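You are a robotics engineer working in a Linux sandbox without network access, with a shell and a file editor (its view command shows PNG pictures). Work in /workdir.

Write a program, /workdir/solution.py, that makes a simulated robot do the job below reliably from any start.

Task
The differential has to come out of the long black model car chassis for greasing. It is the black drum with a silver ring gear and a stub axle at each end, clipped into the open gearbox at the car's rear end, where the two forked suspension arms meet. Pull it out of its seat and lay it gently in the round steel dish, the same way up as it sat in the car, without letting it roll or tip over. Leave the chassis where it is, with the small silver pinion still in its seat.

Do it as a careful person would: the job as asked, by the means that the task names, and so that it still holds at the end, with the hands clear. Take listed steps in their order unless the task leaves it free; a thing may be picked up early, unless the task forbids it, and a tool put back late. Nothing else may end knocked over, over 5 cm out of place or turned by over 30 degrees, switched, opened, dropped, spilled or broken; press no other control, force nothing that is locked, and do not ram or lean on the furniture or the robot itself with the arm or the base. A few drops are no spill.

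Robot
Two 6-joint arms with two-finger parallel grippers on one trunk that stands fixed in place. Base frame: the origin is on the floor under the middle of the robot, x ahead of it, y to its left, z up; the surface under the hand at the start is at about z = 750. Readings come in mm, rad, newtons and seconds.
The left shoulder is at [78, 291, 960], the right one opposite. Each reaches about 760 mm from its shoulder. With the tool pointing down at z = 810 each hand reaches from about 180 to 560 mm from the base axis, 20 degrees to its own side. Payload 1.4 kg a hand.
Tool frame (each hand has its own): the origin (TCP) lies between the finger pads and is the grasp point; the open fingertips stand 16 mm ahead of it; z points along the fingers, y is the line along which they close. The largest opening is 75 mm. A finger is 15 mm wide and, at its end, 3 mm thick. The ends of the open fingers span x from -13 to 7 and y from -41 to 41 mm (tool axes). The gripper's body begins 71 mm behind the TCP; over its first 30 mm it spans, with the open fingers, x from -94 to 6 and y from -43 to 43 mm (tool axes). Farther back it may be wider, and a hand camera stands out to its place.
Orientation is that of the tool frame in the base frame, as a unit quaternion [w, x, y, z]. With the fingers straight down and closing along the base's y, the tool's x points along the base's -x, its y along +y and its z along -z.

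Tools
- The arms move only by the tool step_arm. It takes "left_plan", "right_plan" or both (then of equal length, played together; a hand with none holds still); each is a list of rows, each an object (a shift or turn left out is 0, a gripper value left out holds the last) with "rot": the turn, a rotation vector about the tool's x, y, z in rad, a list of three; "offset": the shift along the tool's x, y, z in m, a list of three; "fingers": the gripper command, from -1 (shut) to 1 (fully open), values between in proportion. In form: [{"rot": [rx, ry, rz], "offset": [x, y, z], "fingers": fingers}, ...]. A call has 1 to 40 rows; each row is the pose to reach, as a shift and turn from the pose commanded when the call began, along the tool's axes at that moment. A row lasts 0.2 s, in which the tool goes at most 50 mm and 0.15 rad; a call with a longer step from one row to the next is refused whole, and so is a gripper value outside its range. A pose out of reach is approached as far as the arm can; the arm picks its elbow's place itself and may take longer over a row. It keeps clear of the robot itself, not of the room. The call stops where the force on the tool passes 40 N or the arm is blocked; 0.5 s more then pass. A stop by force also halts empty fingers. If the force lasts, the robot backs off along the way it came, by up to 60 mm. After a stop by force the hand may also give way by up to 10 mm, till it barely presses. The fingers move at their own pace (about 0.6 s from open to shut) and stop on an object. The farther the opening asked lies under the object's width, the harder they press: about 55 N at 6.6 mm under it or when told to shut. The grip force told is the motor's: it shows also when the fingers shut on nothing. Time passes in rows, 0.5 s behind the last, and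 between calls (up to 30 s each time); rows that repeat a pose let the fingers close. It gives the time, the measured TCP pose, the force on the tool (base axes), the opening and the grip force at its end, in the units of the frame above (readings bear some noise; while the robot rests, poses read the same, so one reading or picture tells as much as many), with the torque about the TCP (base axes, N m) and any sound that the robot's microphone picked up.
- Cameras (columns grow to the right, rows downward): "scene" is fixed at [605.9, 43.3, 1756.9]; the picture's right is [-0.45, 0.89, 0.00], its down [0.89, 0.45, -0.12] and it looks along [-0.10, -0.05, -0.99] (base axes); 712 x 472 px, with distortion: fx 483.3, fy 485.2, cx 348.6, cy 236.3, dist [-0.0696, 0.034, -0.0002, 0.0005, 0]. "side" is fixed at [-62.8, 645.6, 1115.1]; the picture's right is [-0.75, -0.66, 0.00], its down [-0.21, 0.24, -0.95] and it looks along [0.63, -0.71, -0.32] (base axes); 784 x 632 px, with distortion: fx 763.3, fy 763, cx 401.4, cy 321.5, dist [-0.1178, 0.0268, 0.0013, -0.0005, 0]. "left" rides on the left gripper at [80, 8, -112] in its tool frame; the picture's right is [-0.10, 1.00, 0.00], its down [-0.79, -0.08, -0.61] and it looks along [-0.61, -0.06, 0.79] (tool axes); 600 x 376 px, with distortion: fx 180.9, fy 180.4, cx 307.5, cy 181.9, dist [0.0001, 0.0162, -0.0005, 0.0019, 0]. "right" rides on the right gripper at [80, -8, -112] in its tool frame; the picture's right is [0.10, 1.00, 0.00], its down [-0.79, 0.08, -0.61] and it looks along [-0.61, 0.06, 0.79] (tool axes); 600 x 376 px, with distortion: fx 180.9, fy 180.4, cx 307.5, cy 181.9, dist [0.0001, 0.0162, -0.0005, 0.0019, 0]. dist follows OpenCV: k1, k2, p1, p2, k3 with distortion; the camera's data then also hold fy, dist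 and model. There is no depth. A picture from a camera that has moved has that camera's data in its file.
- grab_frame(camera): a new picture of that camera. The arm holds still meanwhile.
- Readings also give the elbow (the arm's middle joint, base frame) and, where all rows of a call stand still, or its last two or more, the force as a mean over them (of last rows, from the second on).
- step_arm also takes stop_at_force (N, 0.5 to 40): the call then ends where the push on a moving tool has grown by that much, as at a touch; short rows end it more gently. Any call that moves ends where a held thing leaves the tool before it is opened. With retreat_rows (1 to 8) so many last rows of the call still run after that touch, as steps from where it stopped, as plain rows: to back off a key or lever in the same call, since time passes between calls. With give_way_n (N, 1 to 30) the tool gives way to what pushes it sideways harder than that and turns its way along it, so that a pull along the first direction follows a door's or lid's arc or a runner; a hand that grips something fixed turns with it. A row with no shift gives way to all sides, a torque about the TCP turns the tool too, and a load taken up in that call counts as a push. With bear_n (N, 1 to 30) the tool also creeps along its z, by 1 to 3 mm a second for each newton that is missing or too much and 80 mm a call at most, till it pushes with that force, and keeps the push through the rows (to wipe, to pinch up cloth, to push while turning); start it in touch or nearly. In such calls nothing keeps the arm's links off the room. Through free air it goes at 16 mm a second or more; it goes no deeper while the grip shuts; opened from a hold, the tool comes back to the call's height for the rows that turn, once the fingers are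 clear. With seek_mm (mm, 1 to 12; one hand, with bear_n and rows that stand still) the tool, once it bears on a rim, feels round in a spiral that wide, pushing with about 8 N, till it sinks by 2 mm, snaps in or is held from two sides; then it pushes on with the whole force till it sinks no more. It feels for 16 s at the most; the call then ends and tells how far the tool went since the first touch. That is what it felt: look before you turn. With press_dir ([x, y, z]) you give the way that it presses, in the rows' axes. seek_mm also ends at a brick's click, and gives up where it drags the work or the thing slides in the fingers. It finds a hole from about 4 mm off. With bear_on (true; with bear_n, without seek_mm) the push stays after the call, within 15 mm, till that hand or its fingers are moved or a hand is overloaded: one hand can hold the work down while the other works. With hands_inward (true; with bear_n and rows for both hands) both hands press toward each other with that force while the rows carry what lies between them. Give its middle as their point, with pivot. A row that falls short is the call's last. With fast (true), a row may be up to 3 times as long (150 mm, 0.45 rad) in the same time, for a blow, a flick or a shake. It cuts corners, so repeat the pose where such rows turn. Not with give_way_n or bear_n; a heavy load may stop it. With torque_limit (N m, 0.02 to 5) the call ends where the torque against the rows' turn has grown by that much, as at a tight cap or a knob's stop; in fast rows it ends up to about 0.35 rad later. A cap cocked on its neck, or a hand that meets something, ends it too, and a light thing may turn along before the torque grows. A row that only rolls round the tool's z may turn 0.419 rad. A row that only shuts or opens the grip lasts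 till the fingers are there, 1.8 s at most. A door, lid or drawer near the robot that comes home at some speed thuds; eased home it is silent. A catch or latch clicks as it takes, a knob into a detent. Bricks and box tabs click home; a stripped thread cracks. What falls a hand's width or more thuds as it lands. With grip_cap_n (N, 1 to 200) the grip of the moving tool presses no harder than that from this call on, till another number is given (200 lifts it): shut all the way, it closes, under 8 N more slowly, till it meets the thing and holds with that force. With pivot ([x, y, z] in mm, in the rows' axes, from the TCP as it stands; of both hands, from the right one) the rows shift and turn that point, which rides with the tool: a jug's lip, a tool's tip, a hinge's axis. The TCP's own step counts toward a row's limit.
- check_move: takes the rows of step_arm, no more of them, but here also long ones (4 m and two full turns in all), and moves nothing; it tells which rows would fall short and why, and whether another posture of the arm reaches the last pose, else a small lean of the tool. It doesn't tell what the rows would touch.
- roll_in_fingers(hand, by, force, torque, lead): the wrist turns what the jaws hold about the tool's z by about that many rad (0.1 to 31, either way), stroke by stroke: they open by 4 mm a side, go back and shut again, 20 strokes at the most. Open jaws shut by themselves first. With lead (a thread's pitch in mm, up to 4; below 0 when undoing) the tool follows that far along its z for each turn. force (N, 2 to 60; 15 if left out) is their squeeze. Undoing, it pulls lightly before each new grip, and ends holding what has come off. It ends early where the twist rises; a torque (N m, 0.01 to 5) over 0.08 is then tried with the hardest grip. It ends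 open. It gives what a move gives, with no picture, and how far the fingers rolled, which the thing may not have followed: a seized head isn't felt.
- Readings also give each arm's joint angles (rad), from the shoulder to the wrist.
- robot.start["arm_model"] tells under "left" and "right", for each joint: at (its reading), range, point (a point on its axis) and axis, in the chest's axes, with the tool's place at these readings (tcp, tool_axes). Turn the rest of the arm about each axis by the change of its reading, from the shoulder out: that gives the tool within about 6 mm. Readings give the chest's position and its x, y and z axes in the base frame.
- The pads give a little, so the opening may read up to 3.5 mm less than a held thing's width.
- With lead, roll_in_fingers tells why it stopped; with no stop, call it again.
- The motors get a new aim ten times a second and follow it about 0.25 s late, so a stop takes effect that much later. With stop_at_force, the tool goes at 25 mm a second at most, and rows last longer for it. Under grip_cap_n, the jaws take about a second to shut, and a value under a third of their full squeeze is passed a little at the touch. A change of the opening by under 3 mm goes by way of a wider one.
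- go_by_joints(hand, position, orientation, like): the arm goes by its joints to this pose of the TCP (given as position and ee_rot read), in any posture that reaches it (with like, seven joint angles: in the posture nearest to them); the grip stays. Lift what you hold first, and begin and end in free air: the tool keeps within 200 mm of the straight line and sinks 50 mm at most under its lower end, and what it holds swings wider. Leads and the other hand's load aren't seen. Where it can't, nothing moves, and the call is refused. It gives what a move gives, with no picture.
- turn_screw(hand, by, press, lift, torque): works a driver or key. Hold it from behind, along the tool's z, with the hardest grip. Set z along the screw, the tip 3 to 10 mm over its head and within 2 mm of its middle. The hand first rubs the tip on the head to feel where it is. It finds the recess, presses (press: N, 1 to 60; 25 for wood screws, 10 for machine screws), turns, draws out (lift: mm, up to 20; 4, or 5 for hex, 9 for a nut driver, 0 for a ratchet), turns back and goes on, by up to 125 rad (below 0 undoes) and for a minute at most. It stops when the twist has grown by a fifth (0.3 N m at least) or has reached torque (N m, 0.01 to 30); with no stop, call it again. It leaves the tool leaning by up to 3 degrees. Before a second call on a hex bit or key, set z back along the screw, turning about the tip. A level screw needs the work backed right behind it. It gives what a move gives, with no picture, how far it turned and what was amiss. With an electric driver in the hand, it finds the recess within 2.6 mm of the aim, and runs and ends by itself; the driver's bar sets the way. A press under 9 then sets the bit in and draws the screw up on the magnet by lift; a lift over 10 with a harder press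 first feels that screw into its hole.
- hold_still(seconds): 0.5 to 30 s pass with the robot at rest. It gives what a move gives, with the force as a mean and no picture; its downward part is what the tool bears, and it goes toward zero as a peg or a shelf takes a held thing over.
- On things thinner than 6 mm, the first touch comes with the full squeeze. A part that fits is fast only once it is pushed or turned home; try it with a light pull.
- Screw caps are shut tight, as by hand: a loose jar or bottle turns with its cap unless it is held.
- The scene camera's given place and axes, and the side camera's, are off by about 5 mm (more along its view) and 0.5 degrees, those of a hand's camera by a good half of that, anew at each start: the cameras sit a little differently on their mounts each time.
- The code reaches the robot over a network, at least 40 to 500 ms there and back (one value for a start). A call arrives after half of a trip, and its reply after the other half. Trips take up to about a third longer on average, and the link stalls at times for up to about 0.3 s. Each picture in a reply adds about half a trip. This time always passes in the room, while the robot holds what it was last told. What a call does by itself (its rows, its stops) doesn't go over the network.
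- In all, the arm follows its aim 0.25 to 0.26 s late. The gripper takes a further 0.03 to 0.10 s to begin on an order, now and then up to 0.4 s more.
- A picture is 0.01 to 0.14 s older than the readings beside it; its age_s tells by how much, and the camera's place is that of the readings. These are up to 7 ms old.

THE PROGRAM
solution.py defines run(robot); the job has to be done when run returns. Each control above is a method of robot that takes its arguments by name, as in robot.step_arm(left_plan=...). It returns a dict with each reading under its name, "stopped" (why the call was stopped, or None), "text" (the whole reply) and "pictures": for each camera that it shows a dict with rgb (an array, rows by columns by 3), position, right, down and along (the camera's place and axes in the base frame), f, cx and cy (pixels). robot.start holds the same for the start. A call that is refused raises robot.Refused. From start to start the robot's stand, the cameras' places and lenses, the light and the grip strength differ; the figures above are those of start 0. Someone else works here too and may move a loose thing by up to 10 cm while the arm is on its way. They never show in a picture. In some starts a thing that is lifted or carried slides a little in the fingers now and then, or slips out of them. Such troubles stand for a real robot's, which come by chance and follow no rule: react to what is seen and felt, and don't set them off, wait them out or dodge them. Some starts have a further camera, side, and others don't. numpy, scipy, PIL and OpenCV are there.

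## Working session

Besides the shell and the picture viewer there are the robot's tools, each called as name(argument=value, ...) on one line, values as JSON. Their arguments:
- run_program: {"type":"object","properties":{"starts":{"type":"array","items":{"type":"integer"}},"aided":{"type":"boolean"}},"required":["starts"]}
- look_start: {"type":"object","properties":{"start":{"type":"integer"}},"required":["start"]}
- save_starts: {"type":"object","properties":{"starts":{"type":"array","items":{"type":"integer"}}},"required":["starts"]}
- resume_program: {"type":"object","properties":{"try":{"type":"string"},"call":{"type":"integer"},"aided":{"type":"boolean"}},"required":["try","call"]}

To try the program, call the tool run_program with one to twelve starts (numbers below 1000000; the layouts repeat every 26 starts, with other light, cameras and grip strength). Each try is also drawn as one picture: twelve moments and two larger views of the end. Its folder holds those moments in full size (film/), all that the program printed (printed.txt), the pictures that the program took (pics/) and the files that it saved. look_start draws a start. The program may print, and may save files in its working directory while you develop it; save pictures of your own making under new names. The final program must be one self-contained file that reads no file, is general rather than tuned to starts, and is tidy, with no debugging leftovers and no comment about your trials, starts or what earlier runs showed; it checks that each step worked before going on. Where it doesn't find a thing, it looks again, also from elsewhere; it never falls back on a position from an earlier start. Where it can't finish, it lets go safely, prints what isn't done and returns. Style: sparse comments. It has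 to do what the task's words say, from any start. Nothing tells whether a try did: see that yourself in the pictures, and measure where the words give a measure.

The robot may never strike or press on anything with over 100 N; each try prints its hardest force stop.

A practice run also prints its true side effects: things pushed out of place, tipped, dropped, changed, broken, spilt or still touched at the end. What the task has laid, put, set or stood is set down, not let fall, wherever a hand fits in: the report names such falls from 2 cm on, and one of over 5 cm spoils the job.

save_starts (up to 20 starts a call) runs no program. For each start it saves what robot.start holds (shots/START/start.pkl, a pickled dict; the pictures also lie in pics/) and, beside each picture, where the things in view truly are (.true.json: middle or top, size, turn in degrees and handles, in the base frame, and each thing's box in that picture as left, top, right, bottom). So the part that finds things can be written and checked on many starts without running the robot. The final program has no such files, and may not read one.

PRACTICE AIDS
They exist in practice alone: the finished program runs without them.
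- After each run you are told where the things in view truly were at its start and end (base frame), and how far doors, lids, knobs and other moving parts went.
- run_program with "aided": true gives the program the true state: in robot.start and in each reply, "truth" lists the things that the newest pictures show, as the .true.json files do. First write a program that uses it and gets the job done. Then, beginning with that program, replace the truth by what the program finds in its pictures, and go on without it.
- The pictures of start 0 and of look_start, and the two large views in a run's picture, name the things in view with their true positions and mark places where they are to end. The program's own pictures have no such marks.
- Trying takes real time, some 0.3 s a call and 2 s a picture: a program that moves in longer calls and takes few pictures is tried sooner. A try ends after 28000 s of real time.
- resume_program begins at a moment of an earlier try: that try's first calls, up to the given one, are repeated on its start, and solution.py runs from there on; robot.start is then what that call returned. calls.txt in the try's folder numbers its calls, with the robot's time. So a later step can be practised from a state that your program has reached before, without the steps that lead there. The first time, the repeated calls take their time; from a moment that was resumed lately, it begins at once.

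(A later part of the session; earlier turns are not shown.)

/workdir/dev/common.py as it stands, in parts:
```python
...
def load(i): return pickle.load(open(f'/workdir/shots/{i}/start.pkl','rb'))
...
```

run_program(starts=[0,1,2,3], aided=true)

```text
start 0: the program ran to its end; ended at 90 s after 73 calls; force stops 0; side effects: none; picture: runs/003_start0/film.png
truly, at the start (base frame, mm): model car chassis middle [642.0, 70.0, 766.0], turned -90.0 degrees; steel parts dish middle [330.0, 250.0, 760.0], turned -90.0 degrees; right suspension arm middle [452.0, 22.0, 779.0], turned to -0.0 degrees (shut 0.0, open 22.0); steel washer middle [327.0, 276.0, 755.0], turned -50.0 degrees; steel washer middle [348.0, 272.0, 755.0], turned -90.0 degrees; differential middle [456.0, 72.0, 782.0], turned -90.0 degrees; crown gear middle [456.0, 75.0, 782.0], turned to -0.0 degrees (shut 0.0, open 360.0); left suspension arm middle [453.0, 117.0, 777.0], turned to -0.0 degrees (shut 0.0, open 22.0); pinion shaft middle [481.0, 71.0, 782.0], turned to -0.0 degrees (shut 0.0, open 360.0); pinion in its bearings middle [482.0, 71.0, 782.0], turned -90.0 degrees; drive shaft middle [528.0, -290.0, 753.0], turned -94.0 degrees; drive shaft middle [550.0, -290.0, 753.0], turned -84.0 degrees; hub carrier middle [468.0, -364.0, 766.0], turned -70.0 degrees; 2 mm black hex key middle [600.0, 175.0, 751.0], turned -102.0 degrees; small screwdriver middle [535.0, 414.0, 758.0], turned 7.0 degrees; hub carrier middle [467.0, -411.0, 766.0], turned -120.0 degrees
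truly, at the end (base frame, mm): model car chassis middle [642.0, 70.0, 766.0], turned -90.0 degrees; steel parts dish middle [330.0, 250.0, 760.0], turned -90.0 degrees; differential middle [456.0, 72.0, 782.0], turned -90.0 degrees; crown gear middle [456.0, 75.0, 782.0], turned to -0.0 degrees (shut 0.0, open 360.0); right suspension arm middle [452.0, 22.0, 779.0], turned to -0.0 degrees (shut 0.0, open 22.0); pinion shaft middle [481.0, 71.0, 782.0], turned to -0.0 degrees (shut 0.0, open 360.0); pinion in its bearings middle [482.0, 71.0, 782.0], turned -90.0 degrees; left suspension arm middle [453.0, 117.0, 777.0], turned to -0.0 degrees (shut 0.0, open 22.0); steel washer middle [327.0, 276.0, 755.0], turned -50.0 degrees; steel washer middle [348.0, 272.0, 755.0], turned -90.0 degrees; 2 mm black hex key middle [600.0, 175.0, 751.0], turned -102.0 degrees; small screwdriver middle [535.0, 414.0, 758.0], turned 7.0 degrees; 3 mm silver hex key middle [512.0, 459.0, 751.0], turned -10.0 degrees; drive cup middle [704.0, 232.0, 756.0], turned 47.0 degrees; white cap middle [610.0, 361.0, 758.0], turned 39.0 degrees; thread lock tube middle [629.0, 338.0, 756.0], turned 39.0 degrees
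truly, parts that move: right suspension arm turns from 0 (shut) to 22 (open) degrees: -0 at the start, -0 to -0 on the way, -0 at the end; crown gear turns from 0 (shut) to 360 (open) degrees: -0 at the start, -0 to -0 on the way, -0 at the end; left suspension arm turns from 0 (shut) to 22 (open) degrees: -0 at the start, -0 to -0 on the way, -0 at the end; pinion shaft turns from 0 (shut) to 360 (open) degrees: -0 at the start, -0 to -0 on the way, -0 at the end; shock absorber rod slides from 0 (shut) to 11 (open) mm: -0 at the start, -0 to -0 on the way, -0 at the end
0.885, 1.237, 1.571, 0.478]
left cmd [458.   74.6 837.2] err [-1.1 -1.3 -1.4] rot [-0.1  0.3  0.1] F [6.7, -4.6, 1.1] gap 74.9 0.0 None []
   -> [0.9 1.3 3.8] [0.475, 1.011, 0.0, 0.895, 1.232, 1.571, 0.476]
left cmd [458.   76.1 837.2] err [-1.9 -1.1 -3.7] rot [0.1 0.7 0.1] F [7.5, -4.9, 0.6] gap 74.9 0.0 None []
   -> [0.1 3.  1.5] [0.473, 1.011, 0.0, 0.904, 1.227, 1.571, 0.475]
left cmd [458.   77.6 837.2] err [-1.6 -1.7 -4. ] rot [0.1 0.7 0.2] F [4.9, -3.3, -0.2] gap 74.9 0.0 None []
   -> [0.4 3.9 1.2] [0.471, 1.011, 0.0, 0.906, 1.227, 1.571, 0.473]
left cmd [458.   79.1 837.2] err [-2.2 -1.1 -5.5] rot [0.2 1.  0.2] F [5.9, -4.0, -0.4] gap 74.9 0.1 None []
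   -> [-0.2  6.  -0.3] [0.468, 1.011, 0.0, 0.915, 1.223, 1.571, 0.469]
left cmd [458.   80.6 837.2] err [-2.6 -1.1 -6. ] rot [0.2 1.  0.2] F [5.8, -4.0, -0.3] gap 74.9 0.1 None []
   -> [-0.6  7.5 -0.8] [0.466, 1.007, 0.0, 0.923, 1.22, 1.571, 0.468]
left cmd [458.   82.1 837.2] err [-2.9 -0.8 -6.9] rot [0.2 1.  0.1] F [9.7, -5.6, 0.1] gap 74.9 0.1 None []
   -> [-0.9  9.3 -1.7] [0.463, 1.002, 0.0, 0.937, 1.211, 1.571, 0.464]
left cmd [458.   80.6 837.2] err [-3.5  0.3 -7. ] rot [0.3 1.  0.1] F [1.1, -1.3, -1.5] gap 74.9 0.0 None []
   -> [-1.5  8.9 -1.8] [0.464, 1.002, 0.0, 0.937, 1.213, 1.571, 0.466]
left cmd [458.   79.1 837.2] err [-4.   1.1 -6.6] rot [0.2 1.  0. ] F [-1.3, 0.5, -2.1] gap 74.9 0.0 None []
   -> [-2.   8.2 -1.4] [0.464, 1.002, 0.0, 0.935, 1.215, 1.571, 0.466]
left cmd [458.   77.6 837.2] err [-2.2  1.1 -4.2] rot [0.1 0.7 0. ] F [-2.7, 1.5, -1.3] gap 74.9 0.0 None []
   -> [-0.2  6.7  1. ] [0.466, 1.002, 0.0, 0.925, 1.218, 1.571, 0.466]
left cmd [458.   76.1 837.2] err [-1.1  1.4 -2.3] rot [-0.1  0.3 -0.1] F [-3.6, 1.3, -1.5] gap 74.9 0.1 None []
   -> [0.9 5.5 2.9] [0.468, 1.002, 0.0, 0.916, 1.22, 1.571, 0.466]
left cmd [458.   74.6 837.2] err [0.6 1.5 0.6] rot [-0.3  0.  -0.1] F [-4.4, 2.3, -0.3] gap 74.9 0.1 None []
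   -> [2.6 4.1 5.8] [0.468, 1.002, 0.0, 0.904, 1.225, 1.571, 0.468]
left cmd [458.   73.1 837.2] err [1.3 1.3 2.9] rot [-0.5 -0.2 -0.1] F [-4.2, 3.1, -0.5] gap 74.9 0.0 None []
   -> [3.3 2.4 8.1] [0.471, 1.002, 0.0, 0.894, 1.232, 1.571, 0.469]
left cmd [300. 300. 900.] err [ 0.6  1.6 -2.2] rot [ 0.5 -0.3  0.3] F [2.2, -0.5, -0.7] gap 74.9 0.0 None []
right cmd [386.  12. 892.] err [ 2.  -3.5  4.3] rot [ 0.6 -0.6 -0.6] F [-6.4, -7.0, -2.2] gap 0.0 42.6 None []
right cmd [421.  62. 837.] err [-1.2 -0.3 -6.9] rot [-0.7  0.4  0.4] F [5.3, 2.9, -0.4] gap 0.0 42.3 None []

start 1: the program ran to its end; ended at 62 s after 73 calls; force stops 0; side effects: none; picture: runs/003_start1/film.png
truly, at the start (base frame, mm): model car chassis middle [592.0, 20.0, 766.0], turned -90.0 degrees; steel parts dish middle [280.0, 200.0, 760.0], turned -90.0 degrees; steel washer middle [298.0, 222.0, 755.0], turned -90.0 degrees; steel washer middle [277.0, 226.0, 755.0], turned -50.0 degrees; right suspension arm middle [402.0, -29.0, 779.0], turned to -0.0 degrees (shut 0.0, open 22.0); left suspension arm middle [403.0, 67.0, 777.0], turned to -0.0 degrees (shut 0.0, open 22.0); differential middle [406.0, 22.0, 782.0], turned -90.0 degrees; crown gear middle [406.0, 25.0, 782.0], turned to -0.0 degrees (shut 0.0, open 360.0); pinion shaft middle [431.0, 21.0, 782.0], turned to -0.0 degrees (shut 0.0, open 360.0); pinion in its bearings middle [432.0, 21.0, 782.0], turned -90.0 degrees; small screwdriver middle [486.0, 364.0, 758.0], turned 7.0 degrees; 2 mm black hex key middle [550.0, 125.0, 751.0], turned -102.0 degrees; 3 mm silver hex key middle [462.0, 409.0, 751.0], turned -10.0 degrees; white cap middle [560.0, 311.0, 758.0], turned 39.0 degrees; thread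 lock tube middle [579.0, 288.0, 756.0], turned 39.0 degrees; drive shaft middle [478.0, -340.0, 753.0], turned -94.0 degrees
truly, at the end (base frame, mm): model car chassis middle [592.0, 20.0, 766.0], turned -90.0 degrees; steel parts dish middle [280.0, 200.0, 760.0], turned -90.0 degrees; differential middle [406.0, 22.0, 782.0], turned -90.0 degrees; crown gear middle [406.0, 25.0, 782.0], turned to -0.0 degrees (shut 0.0, open 360.0); right suspension arm middle [402.0, -29.0, 779.0], turned to -0.0 degrees (shut 0.0, open 22.0); pinion shaft middle [431.0, 21.0, 782.0], turned to -0.0 degrees (shut 0.0, open 360.0); pinion in its bearings middle [432.0, 21.0, 782.0], turned -90.0 degrees; left suspension arm middle [403.0, 67.0, 777.0], turned to -0.0 degrees (shut 0.0, open 22.0); steel washer middle [277.0, 226.0, 755.0], turned -50.0 degrees; steel washer middle [298.0, 222.0, 755.0], turned -90.0 degrees; small screwdriver middle [486.0, 364.0, 758.0], turned 7.0 degrees; 2 mm black hex key middle [550.0, 125.0, 751.0], turned -102.0 degrees; 3 mm silver hex key middle [462.0, 409.0, 751.0], turned -10.0 degrees; white cap middle [560.0, 311.0, 758.0], turned 39.0 degrees; thread lock tube middle [579.0, 288.0, 756.0], turned 39.0 degrees; art brush middle [515.0, 480.0, 755.0], turned 2.0 degrees
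truly, parts that move: right suspension arm turns from 0 (shut) to 22 (open) degrees: -0 at the start, -0 to -0 on the way, -0 at the end; left suspension arm turns from 0 (shut) to 22 (open) degrees: -0 at the start, -0 to -0 on the way, -0 at the end; crown gear turns from 0 (shut) to 360 (open) degrees: -0 at the start, -0 to -0 on the way, -0 at the end; pinion shaft turns from 0 (shut) to 360 (open) degrees: -0 at the start, -0 to -0 on the way, -0 at the end
, 1.141, 1.573, 0.618]
left cmd [409.   22.5 840.7] err [-0.5 -0.7 -1.6] rot [0.1 0.1 0. ] F [3.5, -3.1, 0.8] gap 74.8 0.1 None []
   -> [ 2.5 -0.2  7.1] [0.618, 0.906, 0.0, 1.075, 1.141, 1.573, 0.618]
left cmd [409.   24.  840.7] err [-2.2 -0.7 -4. ] rot [0.2 0.5 0. ] F [8.0, -5.9, -0.1] gap 74.8 0.0 None []
   -> [0.8 1.3 4.7] [0.616, 0.906, 0.0, 1.087, 1.136, 1.573, 0.618]
left cmd [409.   25.5 840.7] err [-3.1 -1.4 -5.5] rot [0.3 0.7 0. ] F [5.0, -4.4, -0.7] gap 74.8 0.1 None []
   -> [-0.1  2.1  3.2] [0.616, 0.904, 0.0, 1.094, 1.133, 1.573, 0.616]
left cmd [409.   27.  840.7] err [-3.  -1.4 -6. ] rot [ 0.3  0.7 -0.1] F [5.1, -3.3, -0.5] gap 74.8 0.0 None []
   -> [0.  3.6 2.7] [0.614, 0.902, 0.0, 1.101, 1.129, 1.573, 0.613]
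left cmd [409.   28.5 840.7] err [-3.  -0.8 -5.6] rot [ 0.3  0.7 -0.1] F [6.4, -4.4, -0.9] gap 74.8 0.0 None []
   -> [0.  5.7 3.1] [0.611, 0.897, 0.0, 1.11, 1.126, 1.573, 0.609]
left cmd [409.   30.  840.7] err [-2.9 -0.8 -6.3] rot [ 0.3  0.7 -0.1] F [5.8, -4.2, -0.6] gap 74.8 0.1 None []
   -> [0.1 7.2 2.4] [0.607, 0.894, 0.0, 1.119, 1.121, 1.573, 0.607]
left cmd [409.   28.5 840.7] err [-3.1  0.5 -6.3] rot [ 0.5  0.7 -0.1] F [2.5, -2.7, -0.5] gap 74.8 0.1 None []
   -> [-0.1  7.   2.4] [0.609, 0.894, 0.0, 1.119, 1.121, 1.573, 0.607]
left cmd [409.   27.  840.7] err [-3.8  1.4 -6.2] rot [ 0.5  0.7 -0.2] F [-0.8, 1.5, -1.6] gap 74.8 0.1 None []
   -> [-0.8  6.4  2.5] [0.611, 0.894, 0.0, 1.119, 1.122, 1.573, 0.607]
left cmd [409.   25.5 840.7] err [-2.7  1.3 -4.7] rot [ 0.2  0.5 -0.2] F [-2.8, 2.2, -2.3] gap 74.8 0.1 None []
   -> [0.3 4.8 4. ] [0.613, 0.894, 0.0, 1.112, 1.124, 1.573, 0.607]
left cmd [409.   24.  840.7] err [-1.8  1.6 -2.2] rot [ 0.1  0.2 -0.3] F [-4.2, 4.3, -0.5] gap 74.8 0.2 None []
   -> [1.2 3.6 6.5] [0.613, 0.894, 0.0, 1.1, 1.129, 1.573, 0.609]
left cmd [409.   22.5 840.7] err [-1.8  2.7 -2.1] rot [ 0.1  0.1 -0.2] F [-1.7, 1.4, -1.5] gap 74.8 0.1 None []
   -> [1.2 3.2 6.6] [0.614, 0.894, 0.0, 1.1, 1.129, 1.573, 0.609]
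left cmd [409.   21.  840.7] err [-1.2  2.6 -0.9] rot [ 0.  -0.  -0.1] F [-4.3, 3.5, -0.7] gap 74.8 0.1 None []
   -> [1.8 1.6 7.8] [0.616, 0.894, 0.0, 1.094, 1.131, 1.573, 0.613]
left cmd [300. 300. 900.] err [2.5 1.4 0.4] rot [ 0.3 -0.2  0. ] F [5.2, -1.4, -0.7] gap 74.8 0.0 None []
right cmd [336. -38. 892.] err [0.9 1.6 2.7] rot [ 0.3 -0.3 -0.6] F [-6.5, -6.1, -1.8] gap 0.0 42.2 None []
right cmd [371.  12. 837.] err [2.9 1.  6. ] rot [ 0.  -1.   0.4] F [1.2, -0.1, 1.2] gap 0.0 41.9 None []

start 2: the program ran to its end; ended at 74 s after 73 calls; force stops 0; side effects: none; picture: runs/003_start2/film.png
truly, at the start (base frame, mm): model car chassis middle [642.0, 20.0, 766.0], turned -90.0 degrees; steel parts dish middle [330.0, 200.0, 760.0], turned -90.0 degrees; steel washer middle [327.0, 226.0, 755.0], turned -50.0 degrees; steel washer middle [348.0, 222.0, 755.0], turned -90.0 degrees; right suspension arm middle [452.0, -29.0, 779.0], turned to -0.0 degrees (shut 0.0, open 22.0); left suspension arm middle [453.0, 67.0, 777.0], turned to -0.0 degrees (shut 0.0, open 22.0); differential middle [456.0, 22.0, 782.0], turned -90.0 degrees; crown gear middle [456.0, 25.0, 782.0], turned to -0.0 degrees (shut 0.0, open 360.0); pinion shaft middle [481.0, 21.0, 782.0], turned to -0.0 degrees (shut 0.0, open 360.0); pinion in its bearings middle [482.0, 21.0, 782.0], turned -90.0 degrees; small screwdriver middle [536.0, 364.0, 758.0], turned 7.0 degrees; 2 mm black hex key middle [600.0, 125.0, 751.0], turned -102.0 degrees; 3 mm silver hex key middle [512.0, 409.0, 751.0], turned -10.0 degrees; white cap middle [610.0, 311.0, 758.0], turned 39.0 degrees; drive shaft middle [528.0, -340.0, 753.0], turned -94.0 degrees; wheel nut middle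 [465.0, -415.0, 780.0], turned -70.0 degrees
truly, at the end (base frame, mm): model car chassis middle [640.0, 20.0, 766.0], turned -90.0 degrees; steel parts dish middle [330.0, 200.0, 760.0], turned -90.0 degrees; differential middle [454.0, 23.0, 782.0], turned -90.0 degrees; crown gear middle [454.0, 26.0, 782.0], turned to -46.4 degrees (shut 0.0, open 360.0); right suspension arm middle [450.0, -28.0, 779.0], turned to -0.0 degrees (shut 0.0, open 22.0); pinion shaft middle [479.0, 22.0, 782.0], turned to -139.3 degrees (shut 0.0, open 360.0); pinion in its bearings middle [480.0, 22.0, 782.0], turned -90.0 degrees; left suspension arm middle [451.0, 68.0, 777.0], turned to -0.0 degrees (shut 0.0, open 22.0); steel washer middle [327.0, 226.0, 755.0], turned -50.0 degrees; steel washer middle [348.0, 222.0, 755.0], turned -90.0 degrees; small screwdriver middle [536.0, 364.0, 758.0], turned 7.0 degrees; 2 mm black hex key middle [600.0, 125.0, 751.0], turned -102.0 degrees; 3 mm silver hex key middle [512.0, 409.0, 751.0], turned -10.0 degrees; white cap middle [610.0, 311.0, 758.0], turned 39.0 degrees; art brush middle [565.0, 480.0, 755.0], turned 2.0 degrees; drive cup middle [704.0, 182.0, 756.0], turned 47.0 degrees
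truly, parts that move: right suspension arm turns from 0 (shut) to 22 (open) degrees: -0 at the start, -0 to -0 on the way, -0 at the end; left suspension arm turns from 0 (shut) to 22 (open) degrees: -0 at the start, -0 to -0 on the way, -0 at the end; crown gear turns from 0 (shut) to 360 (open) degrees: -0 at the start, -46.4 to -0 on the way, -46.4 at the end; pinion shaft turns from 0 (shut) to 360 (open) degrees: -0 at the start, -139.3 to -0 on the way, -139.3 at the end
  -> [-13.    8.8   5. ] [0.562, 1.107, 0.0, 0.71, 1.339, 1.569, 0.564]
left cmd [411.5  50.9 891.7] err [ 32.2 -19.2 -55. ] rot [-11.9 -16.4   0.8] F [-1.1, 0.3, -1.9] gap 75.0 0.1 None []
   -> [-12.3   9.7   4.7] [0.56, 1.107, 0.0, 0.71, 1.339, 1.569, 0.562]
left cmd [411.5  52.4 891.7] err [ 28.  -17.6 -59.6] rot [-11.2 -15.1   0.8] F [1.5, -0.9, -2.6] gap 75.0 0.1 None []
   -> [-16.5  12.8   0.1] [0.559, 1.11, 0.0, 0.726, 1.344, 1.569, 0.562]
left cmd [411.5  53.9 891.7] err [ 25.2 -16.4 -60.7] rot [-10.7 -14.4   0.7] F [8.3, -5.8, -3.4] gap 75.0 0.1 None []
   -> [-19.3  15.5  -1. ] [0.557, 1.108, 0.0, 0.74, 1.347, 1.571, 0.56]
left cmd [411.5  55.4 891.7] err [ 22.1 -14.3 -60.8] rot [-10.2 -13.7   0.7] F [3.6, -3.6, -2.7] gap 75.0 0.2 None []
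   -> [-22.4  19.1  -1.1] [0.555, 1.1, 0.0, 0.757, 1.351, 1.571, 0.559]
left cmd [411.5  56.9 891.7] err [ 20.1 -12.9 -60.4] rot [-10.  -13.4   0.8] F [4.2, -3.1, -2.9] gap 75.0 0.0 None []
   -> [-24.4  22.   -0.7] [0.552, 1.093, 0.0, 0.771, 1.354, 1.571, 0.555]
left cmd [411.5  55.4 891.7] err [ 20.7 -12.3 -59.8] rot [-10.2 -13.5   0.7] F [-4.6, 2.9, -4.3] gap 75.0 0.1 None []
   -> [-23.8  21.1  -0.1] [0.552, 1.091, 0.0, 0.771, 1.351, 1.571, 0.555]
left cmd [411.5  53.9 891.7] err [ 22.4 -12.3 -57.8] rot [-10.5 -14.1   0.7] F [-6.6, 4.4, -3.4] gap 75.0 0.1 None []
   -> [-22.1  19.6   1.9] [0.553, 1.089, 0.0, 0.764, 1.349, 1.571, 0.555]
left cmd [411.5  52.4 891.7] err [ 29.6 -16.8 -51.4] rot [-11.7 -15.9   0.5] F [-13.0, 8.1, -4.2] gap 75.0 0.1 None []
   -> [-14.9  13.6   8.3] [0.557, 1.087, 0.0, 0.735, 1.342, 1.571, 0.557]
left cmd [411.5  50.9 891.7] err [ 33.4 -18.5 -52.5] rot [-12.1 -16.7   0.5] F [-12.9, 8.9, -3.7] gap 75.0 0.1 None []
   -> [-11.1  10.4   7.2] [0.557, 1.1, 0.0, 0.714, 1.335, 1.571, 0.557]
left cmd [411.5  49.4 891.7] err [ 38.4 -20.8 -53.1] rot [-12.7 -17.6   0.5] F [-1.8, 0.5, -3.2] gap 75.0 0.0 None []
   -> [-6.1  6.6  6.6] [0.559, 1.114, 0.0, 0.686, 1.33, 1.571, 0.559]
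left cmd [411.5  47.9 891.7] err [ 38.6 -20.5 -53.2] rot [-12.8 -17.7   0.5] F [-11.7, 8.3, -4.5] gap 75.0 0.0 None []
   -> [-5.9  5.4  6.5] [0.56, 1.114, 0.0, 0.686, 1.326, 1.569, 0.56]
left cmd [300. 300. 900.] err [ -2.8   0.6 -90.3] rot [-6.1 -7.6  0.5] F [6.0, 0.7, -2.3] gap 75.0 0.0 None []
right cmd [386. -38. 892.] err [ 0.8 -0.4  2.1] rot [ 0.6 -0.5 -0.6] F [-4.8, -5.4, -1.4] gap 0.0 45.0 None []
right cmd [421.  12. 837.] err [ 0.   0.4 -3.3] rot [-0.7  0.1  0.3] F [4.3, 1.6, -0.1] gap 0.0 44.5 None []

start 3: the program ran to its end; ended at 74 s after 73 calls; force stops 0; side effects: none; picture: runs/003_start3/film.png
truly, at the start (base frame, mm): model car chassis middle [642.0, 70.0, 766.0], turned -90.0 degrees; steel parts dish middle [330.0, 250.0, 760.0], turned -90.0 degrees; left suspension arm middle [453.0, 117.0, 777.0], turned to -0.0 degrees (shut 0.0, open 22.0); steel washer middle [348.0, 272.0, 755.0], turned -90.0 degrees; steel washer middle [327.0, 276.0, 755.0], turned -50.0 degrees; crown gear middle [456.0, 75.0, 782.0], turned to -0.0 degrees (shut 0.0, open 360.0); differential middle [456.0, 72.0, 782.0], turned -90.0 degrees; pinion shaft middle [481.0, 71.0, 782.0], turned to -0.0 degrees (shut 0.0, open 360.0); pinion in its bearings middle [482.0, 71.0, 782.0], turned -90.0 degrees; right suspension arm middle [452.0, 22.0, 779.0], turned to -0.0 degrees (shut 0.0, open 22.0); 2 mm black hex key middle [600.0, 175.0, 751.0], turned -102.0 degrees; small screwdriver middle [535.0, 414.0, 758.0], turned 7.0 degrees; white cap middle [610.0, 361.0, 758.0], turned 39.0 degrees; 3 mm silver hex key middle [512.0, 459.0, 751.0], turned -10.0 degrees; thread lock tube middle [629.0, 338.0, 756.0], turned 39.0 degrees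; drive shaft middle [528.0, -290.0, 753.0], turned -94.0 degrees
truly, at the end (base frame, mm): model car chassis middle [642.0, 70.0, 766.0], turned -90.0 degrees; steel parts dish middle [330.0, 250.0, 760.0], turned -90.0 degrees; differential middle [456.0, 72.0, 782.0], turned -90.0 degrees; crown gear middle [456.0, 75.0, 782.0], turned to -0.0 degrees (shut 0.0, open 360.0); right suspension arm middle [452.0, 22.0, 779.0], turned to -0.0 degrees (shut 0.0, open 22.0); pinion shaft middle [481.0, 71.0, 782.0], turned to -0.0 degrees (shut 0.0, open 360.0); pinion in its bearings middle [482.0, 71.0, 782.0], turned -90.0 degrees; left suspension arm middle [453.0, 117.0, 777.0], turned to -0.0 degrees (shut 0.0, open 22.0); steel washer middle [327.0, 276.0, 755.0], turned -50.0 degrees; steel washer middle [348.0, 272.0, 755.0], turned -90.0 degrees; 2 mm black hex key middle [600.0, 175.0, 751.0], turned -102.0 degrees; small screwdriver middle [535.0, 414.0, 758.0], turned 7.0 degrees; 3 mm silver hex key middle [512.0, 459.0, 751.0], turned -10.0 degrees; drive cup middle [704.0, 232.0, 756.0], turned 47.0 degrees; white cap middle [610.0, 361.0, 758.0], turned 39.0 degrees; thread lock tube middle [629.0, 338.0, 756.0], turned 39.0 degrees
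truly, parts that move: left suspension arm turns from 0 (shut) to 22 (open) degrees: -0 at the start, -0 to -0 on the way, -0 at the end; crown gear turns from 0 (shut) to 360 (open) degrees: -0 at the start, -0 to -0 on the way, -0 at the end; pinion shaft turns from 0 (shut) to 360 (open) degrees: -0 at the start, -0 to -0 on the way, -0 at the end; right suspension arm turns from 0 (shut) to 22 (open) degrees: -0 at the start, -0 to -0 on the way, -0 at the end
.567, 0.478]
left cmd [458.3  72.4 836.1] err [-0.1 -0.6 -1.3] rot [0.2 0.3 0. ] F [8.9, -6.2, 0.3] gap 74.8 0.0 None []
   -> [ 2.2 -0.2  2.8] [0.475, 1.014, 0.0, 0.894, 1.223, 1.567, 0.478]
left cmd [458.3  73.9 836.1] err [-1.3 -1.  -3.9] rot [0.3 0.6 0. ] F [5.0, -3.3, -0.1] gap 74.8 0.0 None []
   -> [1.  0.9 0.2] [0.475, 1.014, 0.0, 0.904, 1.22, 1.567, 0.476]
left cmd [458.3  75.4 836.1] err [-2.8 -0.8 -5.8] rot [0.6 0.9 0. ] F [5.2, -3.0, 0.2] gap 74.8 0.1 None []
   -> [-0.5  2.6 -1.7] [0.473, 1.012, 0.0, 0.916, 1.215, 1.567, 0.476]
left cmd [458.3  76.9 836.1] err [-2.1 -0.5 -6. ] rot [0.6 0.9 0. ] F [6.2, -4.7, -1.1] gap 74.8 0.1 None []
   -> [ 0.2  4.4 -1.9] [0.469, 1.011, 0.0, 0.92, 1.213, 1.567, 0.471]
left cmd [458.3  78.4 836.1] err [-2.1 -0.4 -6.1] rot [0.6 0.9 0. ] F [10.8, -6.6, -1.1] gap 74.8 0.0 None []
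   -> [ 0.2  6.  -2. ] [0.466, 1.007, 0.0, 0.927, 1.21, 1.567, 0.468]
left cmd [458.3  79.9 836.1] err [-1.8 -0.4 -6.7] rot [0.6 0.9 0. ] F [6.5, -3.2, 0.7] gap 74.8 0.1 None []
   -> [ 0.5  7.5 -2.6] [0.463, 1.005, 0.0, 0.934, 1.206, 1.567, 0.466]
left cmd [458.3  78.4 836.1] err [-2.6  1.  -7.3] rot [ 0.6  1.  -0.1] F [3.9, -2.5, -0.8] gap 74.8 0.1 None []
   -> [-0.3  7.4 -3.2] [0.464, 1.005, 0.0, 0.935, 1.204, 1.567, 0.466]
left cmd [458.3  76.9 836.1] err [-3.   1.2 -7.5] rot [ 0.6  1.  -0.2] F [1.0, -0.1, -1.4] gap 74.8 0.1 None []
   -> [-0.7  6.1 -3.4] [0.466, 1.005, 0.0, 0.937, 1.204, 1.567, 0.466]
left cmd [458.3  75.4 836.1] err [-1.8  2.4 -6. ] rot [ 0.5  0.7 -0.2] F [-3.0, 1.0, -1.4] gap 74.8 0.1 None []
   -> [ 0.5  5.8 -1.9] [0.466, 1.005, 0.0, 0.93, 1.206, 1.567, 0.466]
left cmd [458.3  73.9 836.1] err [-1.   2.4 -4.3] rot [ 0.3  0.5 -0.2] F [-1.0, 2.2, -1.1] gap 74.8 0.0 None []
   -> [ 1.3  4.3 -0.2] [0.468, 1.005, 0.0, 0.923, 1.208, 1.567, 0.468]
left cmd [458.3  72.4 836.1] err [-0.1  2.7 -1.9] rot [ 0.2  0.3 -0.1] F [-9.5, 5.3, -0.6] gap 74.8 0.0 None []
   -> [2.2 3.1 2.2] [0.469, 1.005, 0.0, 0.911, 1.215, 1.567, 0.471]
left cmd [458.3  70.9 836.1] err [1.7 2.1 0.7] rot [-0.  -0.2 -0.1] F [-6.2, 2.0, -0.5] gap 74.8 0.1 None []
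   -> [4.  1.  4.8] [0.471, 1.004, 0.0, 0.901, 1.216, 1.567, 0.473]
left cmd [300. 300. 900.] err [ 2.5  0.1 -0.9] rot [ 0.5 -0.1  0.3] F [2.8, 0.1, 0.2] gap 74.8 0.0 None []
right cmd [386.  12. 892.] err [ 0.7 -0.8  3.4] rot [ 0.4 -0.4 -0.8] F [-5.3, -5.9, -1.6] gap 0.0 43.7 None []
right cmd [421.  62. 837.] err [-1.3 -0.8 -7. ] rot [-0.7  0.5  0.2] F [5.3, 4.2, -1.3] gap 0.0 43.9 None []
```

```bash
cd /workdir; head -70 runs/003_start0/printed.txt | cut -c1-170; echo; head -24 runs/003_start2/printed.txt | cut -c1-170; python3 - <<'E'
import pickle
L=pickle.load(open('/workdir/runs/003_start2/log.pkl','rb'))
for e in L:
    if e['tag'] in('v1','v2'): print(e['arm']['text'], [k for k in e['arm']])
E
```

```text
right cmd [ 260. -230.  900.] err [ 1.8  1.7 -1.1] rot [ 0.   0.2 -0.1] F [2.7, 1.6, 0.3] gap 74.9 0.0 None []
right cmd [ 260. -230.  900.] err [ 1.6  1.5 -1.2] rot [ 0.   0.3 -0.1] F [0.5, 1.6, -0.2] gap 37.8 0.1 None []
right cmd [ 260. -230.  900.] err [ 1.4  1.2 -1.4] rot [ 0.   0.1 -0.2] F [1.6, 2.1, 0.3] gap 0.0 42.9 None []
left cmd [400. 270. 900.] err [-1.7  1.2  0.9] rot [-0.1  0.2  0.2] F [-4.5, 0.6, -1.4] gap 74.9 0.1 None []
left cmd [400. 270. 850.] err [ 1.3 -0.2  3.8] rot [-0.1 -0.7  0.1] F [-0.8, 0.1, 2.4] gap 37.8 0.0 None []
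left cmd [330. 250. 850.] err [-1.9  0.1 -1.5] rot [0.  0.6 0. ] F [4.2, 0.7, 0.1] gap 0.0 42.2 None []
left cmd [330. 250. 815.] err [0.8 0.3 2.1] rot [-0.2 -0.3  0.1] F [-0.4, 0.0, 1.6] gap 74.9 0.0 None []
left cmd [330. 250. 870.] err [-2.4  1.4 -5.3] rot [0.  0.7 0.2] F [-0.3, 0.4, -2.2] gap 74.9 0.1 None []
left cmd [426.  92. 872.] err [-0.9  0.5  3. ] rot [-0.6 -0.3  0.1] F [-6.6, 3.6, -0.4] gap 74.9 0.1 None []
left cmd [466.  42. 842.] err [-0.3 -0.1  3.6] rot [ 0.3 -0.4  0.3] F [-10.3, 3.8, -0.9] gap 74.9 0.0 None []
left cmd [446.  82. 837.] err [-0.4  0.8 -5.2] rot [0.1 0.7 0.1] F [9.1, -5.5, -0.9] gap 74.9 0.1 None []
left cmd [456.  72. 832.] err [0.9 0.3 4.1] rot [ 0.  -0.6  0.3] F [-8.1, 4.8, 0.4] gap 74.9 0.1 None []
left cmd [455.1  71.7 827.9] err [ 0.7 -0.3  4.5] rot [-0.  -0.7  0.3] F [-8.5, 4.2, 0.1] gap 74.9 0.1 None []
   -> [-0.2 -0.6  0.4] [0.48, 1.016, 0.0, 0.899, 1.225, 1.573, 0.48] 32.7
left cmd [455.3  72.3 827.5] err [ 1.5 -0.4  4.2] rot [-0.  -0.9  0.3] F [2.9, -1.0, 0.3] gap 74.9 0.2 None []
   -> [ 0.8 -0.1 -0.3] [0.478, 1.018, 0.0, 0.899, 1.222, 1.573, 0.478] 33.9
left cmd [454.5  72.4 827.8] err [0.4 0.  3. ] rot [ 0.2 -0.6  0.1] F [-6.5, 3.0, -0.7] gap 74.9 0.1 None []
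   -> [-1.1  0.4 -1.2] [0.478, 1.025, 0.0, 0.89, 1.234, 1.571, 0.475] 35.0
left cmd [455.6  72.  829. ] err [-1.9 -0.4 -1.4] rot [ 0.2  0.  -0.1] F [-7.2, 3.8, -0.4] gap 74.9 0.0 None []
   -> [-2.3 -0.4 -4.4] [0.478, 1.025, 0.0, 0.904, 1.222, 1.566, 0.476] 36.2
left cmd [457.9  72.4 833.4] err [-1.8 -0.5 -2.8] rot [ 0.   0.2 -0.2] F [2.9, -1.4, -0.6] gap 74.9 0.0 None []
   -> [ 0.1 -0.1 -1.4] [0.476, 1.023, 0.0, 0.894, 1.227, 1.566, 0.475] 37.3
left cmd [457.8  72.5 834.8] err [-2.3 -1.  -3.8] rot [-0.1  0.6 -0.1] F [8.6, -4.6, -0.2] gap 74.9 0.1 None []
   -> [-0.5 -0.5 -1. ] [0.478, 1.023, 0.0, 0.894, 1.229, 1.567, 0.48] 38.6
left cmd [458.3  73.  835.8] err [-2.  -1.1 -5.2] rot [0.  0.6 0. ] F [9.8, -4.7, 0.4] gap 74.9 0.0 None []
   -> [ 0.3 -0.1 -1.4] [0.478, 1.019, 0.0, 0.899, 1.222, 1.573, 0.48] 39.7
left cmd [458.   73.1 837.2] err [-1.9 -0.9 -6.5] rot [0.1 0.7 0.1] F [6.9, -3.6, -0.5] gap 74.9 0.1 None []
   -> [ 0.1  0.2 -1.3] [0.478, 1.019, 0.0, 0.901, 1.223, 1.571, 0.48] 40.8
left cmd [458.   73.1 838.7] err [-1.9 -0.4 -7.3] rot [0.1 0.6 0.2] F [5.3, -2.3, -1.2] gap 74.9 0.1 None []
   -> [ 0.1  0.7 -0.6] [0.476, 1.018, 0.0, 0.901, 1.225, 1.571, 0.48]
left cmd [458.   73.1 840.2] err [-1.7 -0.9 -6.4] rot [-0.1  0.3  0.1] F [4.0, -2.2, -0.1] gap 74.9 0.1 None []
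   -> [0.3 0.2 1.8] [0.478, 1.012, 0.0, 0.901, 1.225, 1.571, 0.48]
left cmd [458.   73.1 841.7] err [-3.3  0.2 -7.2] rot [0.1 0.8 0.1] F [-2.1, 1.7, -2.1] gap 74.9 0.0 None []
   -> [-1.3  1.3  2.5] [0.476, 1.012, 0.0, 0.899, 1.236, 1.571, 0.48]
left cmd [458.   73.1 843.2] err [-1.9 -0.4 -3.3] rot [0.  0.6 0.1] F [-6.3, 2.6, -2.2] gap 74.9 0.1 None []
   -> [0.1 0.7 7.9] [0.476, 1.012, 0.0, 0.876, 1.253, 1.571, 0.478]
left cmd [458.   73.1 844.7] err [-1.3 -0.6 -2.2] rot [-0.1  0.5  0.1] F [-4.1, 1.6, -1.2] gap 74.9 0.0 None []
   -> [ 0.7  0.5 10.5] [0.476, 1.012, 0.0, 0.867, 1.26, 1.571, 0.478]
left cmd [458.   73.1 846.2] err [-1.6 -0.6 -3.4] rot [0.  0.5 0.1] F [-0.4, -0.2, -1.1] gap 74.9 0.1 None []
   -> [ 0.4  0.5 10.8] [0.476, 1.011, 0.0, 0.867, 1.262, 1.571, 0.478]
left cmd [458.   73.1 847.7] err [-1.8 -0.9 -3.6] rot [0.  0.6 0.1] F [0.8, -1.4, -1.4] gap 74.9 0.1 None []
   -> [ 0.2  0.2 12.1] [0.476, 1.011, 0.0, 0.864, 1.267, 1.571, 0.478]
left cmd [458.   73.1 849.2] err [-0.9 -0.8 -1.7] rot [-0.1  0.3  0.1] F [-3.6, 1.6, -1.8] gap 74.9 0.0 None []
   -> [ 1.1  0.3 15.5] [0.476, 1.011, 0.0, 0.85, 1.278, 1.571, 0.478]
left cmd [458.   73.1 850.7] err [-1.5 -0.6 -2.9] rot [0.  0.6 0.1] F [-2.7, 1.0, -1.4] gap 74.9 0.1 None []
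   -> [ 0.5  0.5 15.8] [0.476, 1.011, 0.0, 0.848, 1.281, 1.571, 0.478]
left cmd [458.   73.1 852.2] err [-2.1  0.3 -4.1] rot [0.1 0.7 0.1] F [-3.5, 1.2, -1.1] gap 74.9 0.1 None []
   -> [-0.1  1.4 16.1] [0.476, 1.011, 0.0, 0.848, 1.285, 1.571, 0.478]
left cmd [458.   73.1 850.7] err [-1.3 -0.3 -2.4] rot [0.  0.6 0.1] F [5.0, -2.7, 1.2] gap 74.9 0.0 None []
   -> [ 0.7  0.8 16.3] [0.476, 1.011, 0.0, 0.848, 1.283, 1.571, 0.478]
left cmd [458.   73.1 849.2] err [-1.5 -0.1 -2.6] rot [0.  0.6 0.1] F [5.5, -2.4, 1.1] gap 74.9 0.1 None []
   -> [ 0.5  1.  14.6] [0.476, 1.011, 0.0, 0.853, 1.278, 1.571, 0.478]
left cmd [458.   73.1 847.7] err [-2.2  0.2 -3. ] rot [0.1 0.7 0.1] F [-2.6, 2.9, -0.2] gap 74.9 0.1 None []
   -> [-0.2  1.3 12.7] [0.476, 1.011, 0.0, 0.86, 1.272, 1.571, 0.478]
left cmd [458.   73.1 846.2] err [-1.1 -0.3 -2.1] rot [0.  0.5 0.1] F [-3.4, 1.5, 0.0] gap 74.9 0.1 None []
   -> [ 0.9  0.8 12.1] [0.476, 1.011, 0.0, 0.862, 1.267, 1.571, 0.478]
left cmd [458.   73.1 844.7] err [-0.7 -1.1 -1. ] rot [-0.1  0.2  0.1] F [4.1, -2.7, 0.9] gap 74.9 0.0 None []
   -> [ 1.3  0.  11.7] [0.476, 1.011, 0.0, 0.864, 1.262, 1.571, 0.478]
left cmd [458.   73.1 843.2] err [-0.5 -1.1  0.4] rot [-0.1  0.2  0.1] F [3.3, -1.5, 0.4] gap 74.9 0.1 None []
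   -> [ 1.5  0.  11.6] [0.476, 1.011, 0.0, 0.864, 1.26, 1.571, 0.478]
left cmd [458.   73.1 841.7] err [ 0.3 -1.4  1.4] rot [-0.2  0.1  0.1] F [1.9, -1.3, 1.4] gap 74.9 0.1 None []
   -> [ 2.3 -0.3 11.1] [0.476, 1.011, 0.0, 0.864, 1.257, 1.571, 0.478]
left cmd [458.   73.1 840.2] err [-0.4 -1.1  1.1] rot [-0.2  0.2  0.1] F [3.2, -0.4, 0.4] gap 74.9 0.1 None []
   -> [1.6 0.  9.3] [0.476, 1.011, 0.0, 0.873, 1.25, 1.571, 0.478]
left cmd [458.   73.1 838.7] err [-0.5 -1.   0.3] rot [-0.2  0.2  0.1] F [3.4, -2.0, 0.6] gap 74.9 0.1 None []
   -> [1.5 0.1 7. ] [0.476, 1.012, 0.0, 0.881, 1.243, 1.571, 0.478]
left cmd [458.   73.1 837.2] err [-0.5 -0.8  0.8] rot [-0.2  0.2  0.1] F [3.1, -2.8, 0.7] gap 74.9 0.1 None []
   -> [1.5 0.3 6. ] [0.476, 1.012, 0.0, 0.885, 1.237, 1.571, 0.478]
left cmd [458.   74.6 837.2] err [-1.1 -1.3 -1.4] rot [-0.1  0.3  0.1] F [6.7, -4.6, 1.1] gap 74.9 0.0 None []
   -> [0.9 1.3 3.8] [0.475, 1.011, 0.0, 0.895, 1.232, 1.571, 0.476]

right cmd [ 260. -230.  900.] err [ 0.   1.  -1.6] rot [-0.2  0.5 -0.2] F [3.3, 1.5, 0.5] gap 75.0 0.1 None []
right cmd [ 260. -230.  900.] err [-1.   0.9 -2. ] rot [-0.1  0.3 -0.2] F [2.4, 0.4, 1.0] gap 38.0 0.0 None []
right cmd [ 260. -230.  900.] err [-1.4  1.2 -1.9] rot [-0.2  0.3 -0.1] F [1.6, 0.3, -0.3] gap 0.0 44.2 None []
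left cmd [400. 220. 900.] err [-1.2 -0.7  1.4] rot [-0.2 -0.2  0. ] F [-7.1, 0.8, -1.1] gap 75.0 0.1 None []
left cmd [400. 220. 850.] err [ 1.8 -1.4  4.5] rot [-0.2 -0.7  0. ] F [0.4, -1.2, 1.1] gap 38.0 0.0 None []
left cmd [330. 200. 850.] err [-1.3  0.8 -2.3] rot [0.  1.1 0. ] F [4.0, -1.0, -1.0] gap 0.0 44.4 None []
left cmd [330. 200. 815.] err [ 1.4 -1.3  4.2] rot [-0.3 -0.6 -0.1] F [0.2, 0.9, 2.1] gap 75.0 0.1 None []
left cmd [330. 200. 870.] err [-2.   0.7 -5. ] rot [0.1 0.7 0. ] F [0.1, 0.0, -2.0] gap 75.0 0.0 None []
left cmd [426.  42. 872.] err [-1.9  3.2 -2.3] rot [ 0.1  0.8 -0.1] F [-4.1, 3.2, -2.4] gap 75.0 0.1 None []
left cmd [466.  -8. 842.] err [-2.9  2.6 -2.5] rot [0.5 0.4 0.1] F [-8.7, 4.9, -2.3] gap 75.0 0.2 None []
left cmd [446.  32. 837.] err [ 0.8 -1.2 -3.7] rot [-0.2  0.4 -0.1] F [0.7, 0.1, 0.5] gap 75.0 0.1 None []
left cmd [456.  22. 832.] err [ 28.6 -18.5   7.3] rot [-4.6 -7.5  0. ] F [-14.7, 8.1, -2.2] gap 75.0 0.1 None []
left cmd [427.4  40.5 824.7] err [ 57.5 -37.2 -15. ] rot [ -9.1 -13.7   0.2] F [-15.4, 9.7, -6.3] gap 75.0 0.0 None []
   -> [ 28.9 -18.7 -22.3] [0.562, 1.248, 0.0, 0.529, 1.232, 1.564, 0.565] 27.6
left cmd [398.5  59.2 847. ] err [ 70.9 -45.7 -33.1] rot [-11.6 -16.6   0.1] F [6.0, -4.5, -4.3] gap 75.0 0.0 None []
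   -> [ 13.4  -8.5 -18.1] [0.56, 1.22, 0.0, 0.569, 1.285, 1.562, 0.562] 28.5
left cmd [385.1  67.7 865.1] err [ 67.3 -42.5 -47.9] rot [-11.6 -16.5   0.1] F [7.5, -4.7, -5.5] gap 75.0 0.0 None []
   -> [ -3.6   3.2 -14.8] [0.562, 1.178, 0.0, 0.646, 1.319, 1.569, 0.564] 29.4
left cmd [388.7  64.5 879.9] err [ 59.7 -37.6 -55.4] rot [-11.4 -16.1   0.2] F [2.5, -2.1, -5.5] gap 75.0 0.0 None []
   -> [-7.6  4.9 -7.5] [0.562, 1.152, 0.0, 0.67, 1.328, 1.569, 0.564] 30.4
left cmd [396.3  59.6 887.4] err [ 51.5 -31.7 -60.3] rot [-11.1 -15.6   0.3] F [-5.4, 3.0, -5.2] gap 75.0 0.0 None []
   -> [-8.2  5.9 -4.9] [0.56, 1.143, 0.0, 0.677, 1.33, 1.569, 0.564] 31.3
left cmd [404.5  53.7 892.3] err [ 48.1 -28.8 -59.9] rot [-11.7 -16.4   0.4] F [3.8, -1.3, -3.9] gap 75.0 0.1 None []
   -> [-3.4  2.9  0.4] [0.562, 1.138, 0.0, 0.663, 1.325, 1.569, 0.564] 32.2
clock: 20.0
left_position: [424.1, 45.2, 869.7]
left_ee_rot: [-0.007, 0.001, 1.0, 0.001]
left_ft_force: [-4.1, 3.2, -2.4]
left_ft_torque: [-0.02, 0.04, -0.03]
left_finger_gap: 75.0
left_grip_force: 0.1
left_joint angles: [0.557, 0.934, 0.0, 0.908, 1.314, 1.566, 0.555]
left_elbow: [257.1, 177.0, 1117.1]
right_position: [258.6, -228.9, 898.1]
right_ee_rot: [-0.003, 0.001, 1.0, -0.002]
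right_ft_force: [1.2, 0.3, -0.5]
right_ft_torque: [-0.06, 0.02, -0.02]
right_finger_gap: 0.0
right_grip_force: 44.9
right_joint angles: [0.284, -0.01, 0.0, 2.169, 0.99, 1.573, 0.288]
right_elbow: [76.3, -295.1, 1224.1]
left joints allow a turn about the tool's z of: [2.618, -1.396]
chest position: [0.1, 0.2, 959.9]
chest axes: [[1.0, 0.0, 0.0], [0.0, 1.0, 0.0], [0.0, 0.0, 1.0]] ['stopped', 'text', 'clock', 'left_position', 'left_ee_rot', 'left_ft_force', 'left_ft_torque', 'left_finger_gap', 'left_grip_force', 'left_joint angles', 'left_elbow', 'right_position', 'right_ee_rot', 'right_ft_force', 'right_ft_torque', 'right_finger_gap', 'right_grip_force', 'right_joint angles', 'right_elbow', "left joints allow a turn about the tool's z of", 'chest position', 'chest axes', 'truth', 'pictures']
clock: 21.8
left_position: [463.1, -5.4, 839.5]
left_ee_rot: [-0.003, -0.001, 0.992, -0.126]
left_ft_force: [-8.7, 4.9, -2.3]
left_ft_torque: [0.05, -0.04, 0.08]
left_finger_gap: 75.0
left_grip_force: 0.2
left_joint angles: [0.532, 1.124, 0.0, 0.688, 1.203, 1.351, 0.548]
left_elbow: [282.0, 169.1, 1073.8]
right_position: [258.5, -228.8, 898.1]
right_ee_rot: [-0.003, 0.001, 1.0, -0.002]
right_ft_force: [0.9, 0.2, -0.6]
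right_ft_torque: [-0.01, 0.04, 0.01]
right_finger_gap: 0.0
right_grip_force: 44.5
right_joint angles: [0.286, -0.01, 0.0, 2.169, 0.99, 1.573, 0.288]
right_elbow: [76.3, -295.1, 1224.1]
left joints allow a turn about the tool's z of: [2.618, -1.396]
chest position: [0.1, 0.2, 959.9]
chest axes: [[1.0, 0.0, 0.0], [0.0, 1.0, 0.0], [0.0, 0.0, 1.0]] ['stopped', 'text', 'clock', 'left_position', 'left_ee_rot', 'left_ft_force', 'left_ft_torque', 'left_finger_gap', 'left_grip_force', 'left_joint angles', 'left_elbow', 'right_position', 'right_ee_rot', 'right_ft_force', 'right_ft_torque', 'right_finger_gap', 'right_grip_force', 'right_joint angles', 'right_elbow', "left joints allow a turn about the tool's z of", 'chest position', 'chest axes', 'truth', 'pictures']
```

```bash
cd /workdir; python3 - <<'E'
import pickle
L=pickle.load(open('/workdir/runs/003_start2/log.pkl','rb'))
for e in L:
    if e['tag'] in('v3','v4'): print('\n'.join(l for l in e['arm']['text'].split('\n') if not l.startswith('right')),'\n')
L=pickle.load(open('/workdir/runs/002_start0/log.pkl','rb'))
for e in L:
    if e['tag'] in('fwd',): print('\n'.join(l for l in e['arm']['text'].split('\n') if not l.startswith('right')),'\n')
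E
sed -n 18,30p runs/003_start2/calls.txt
```

```text
clock: 24.3
left_position: [446.8, 30.8, 833.3]
left_ee_rot: [0.101, 0.012, 0.99, 0.102]
left_ft_force: [0.7, 0.1, 0.5]
left_ft_torque: [-0.01, -0.07, 0.01]
left_finger_gap: 75.0
left_grip_force: 0.1
left_joint angles: [0.654, 1.025, 0.0, 0.873, 1.206, 1.857, 0.627]
left_elbow: [255.1, 149.9, 1097.0]
left joints allow a turn about the tool's z of: [2.793, -1.396]
chest position: [0.1, 0.2, 959.9]
chest axes: [[1.0, 0.0, 0.0], [0.0, 1.0, 0.0], [0.0, 0.0, 1.0]] 

clock: 26.1
left_position: [484.6, 3.5, 839.3]
left_ee_rot: [0.065, 0.0, 0.997, -0.04]
left_ft_force: [-14.7, 8.1, -2.2]
left_ft_torque: [-0.45, -0.84, 0.05]
left_finger_gap: 75.0
left_grip_force: 0.1
left_joint angles: [0.565, 1.208, 0.0, 0.49, 1.292, 1.574, 0.564]
left_elbow: [285.0, 156.9, 1054.0]
left joints allow a turn about the tool's z of: [0.175, -1.396]
chest position: [0.1, 0.2, 959.9]
chest axes: [[1.0, 0.0, 0.0], [0.0, 1.0, 0.0], [0.0, 0.0, 1.0]] 

clock: 11.2
left_position: [497.6, 64.7, 829.6]
left_ee_rot: [0.022, -0.002, 1.0, -0.013]
left_ft_force: [-4.1, 1.4, 0.9]
left_ft_torque: [-0.21, -0.34, 0.07]
left_finger_gap: 74.9
left_grip_force: 0.1
left_joint angles: [0.454, 1.325, 0.0, 0.298, 1.468, 1.567, 0.457]
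left_elbow: [308.0, 179.0, 1024.1]
left hand out of reach, approached as far as the arm can: row 2 (row 2: joint 4 at its end (1 is at the shoulder); short by 6.0 mm and 0.0 rad)
left joints allow a turn about the tool's z of: [0.0, -1.571]
chest position: [-0.1, -0.1, 960.0]
chest axes: [[1.0, 0.0, 0.0], [0.0, 1.0, 0.0], [0.0, 0.0, 1.0]] 

18 21.8 s step_arm
19 22.1 s grab_frame
20 24.3 s step_arm
21 24.5 s grab_frame
22 26.1 s step_arm
23 26.4 s grab_frame
24 27.6 s step_arm
25 28.5 s step_arm
26 29.4 s step_arm
27 30.4 s step_arm
28 31.3 s step_arm
29 32.2 s step_arm
30 33.1 s step_arm
```

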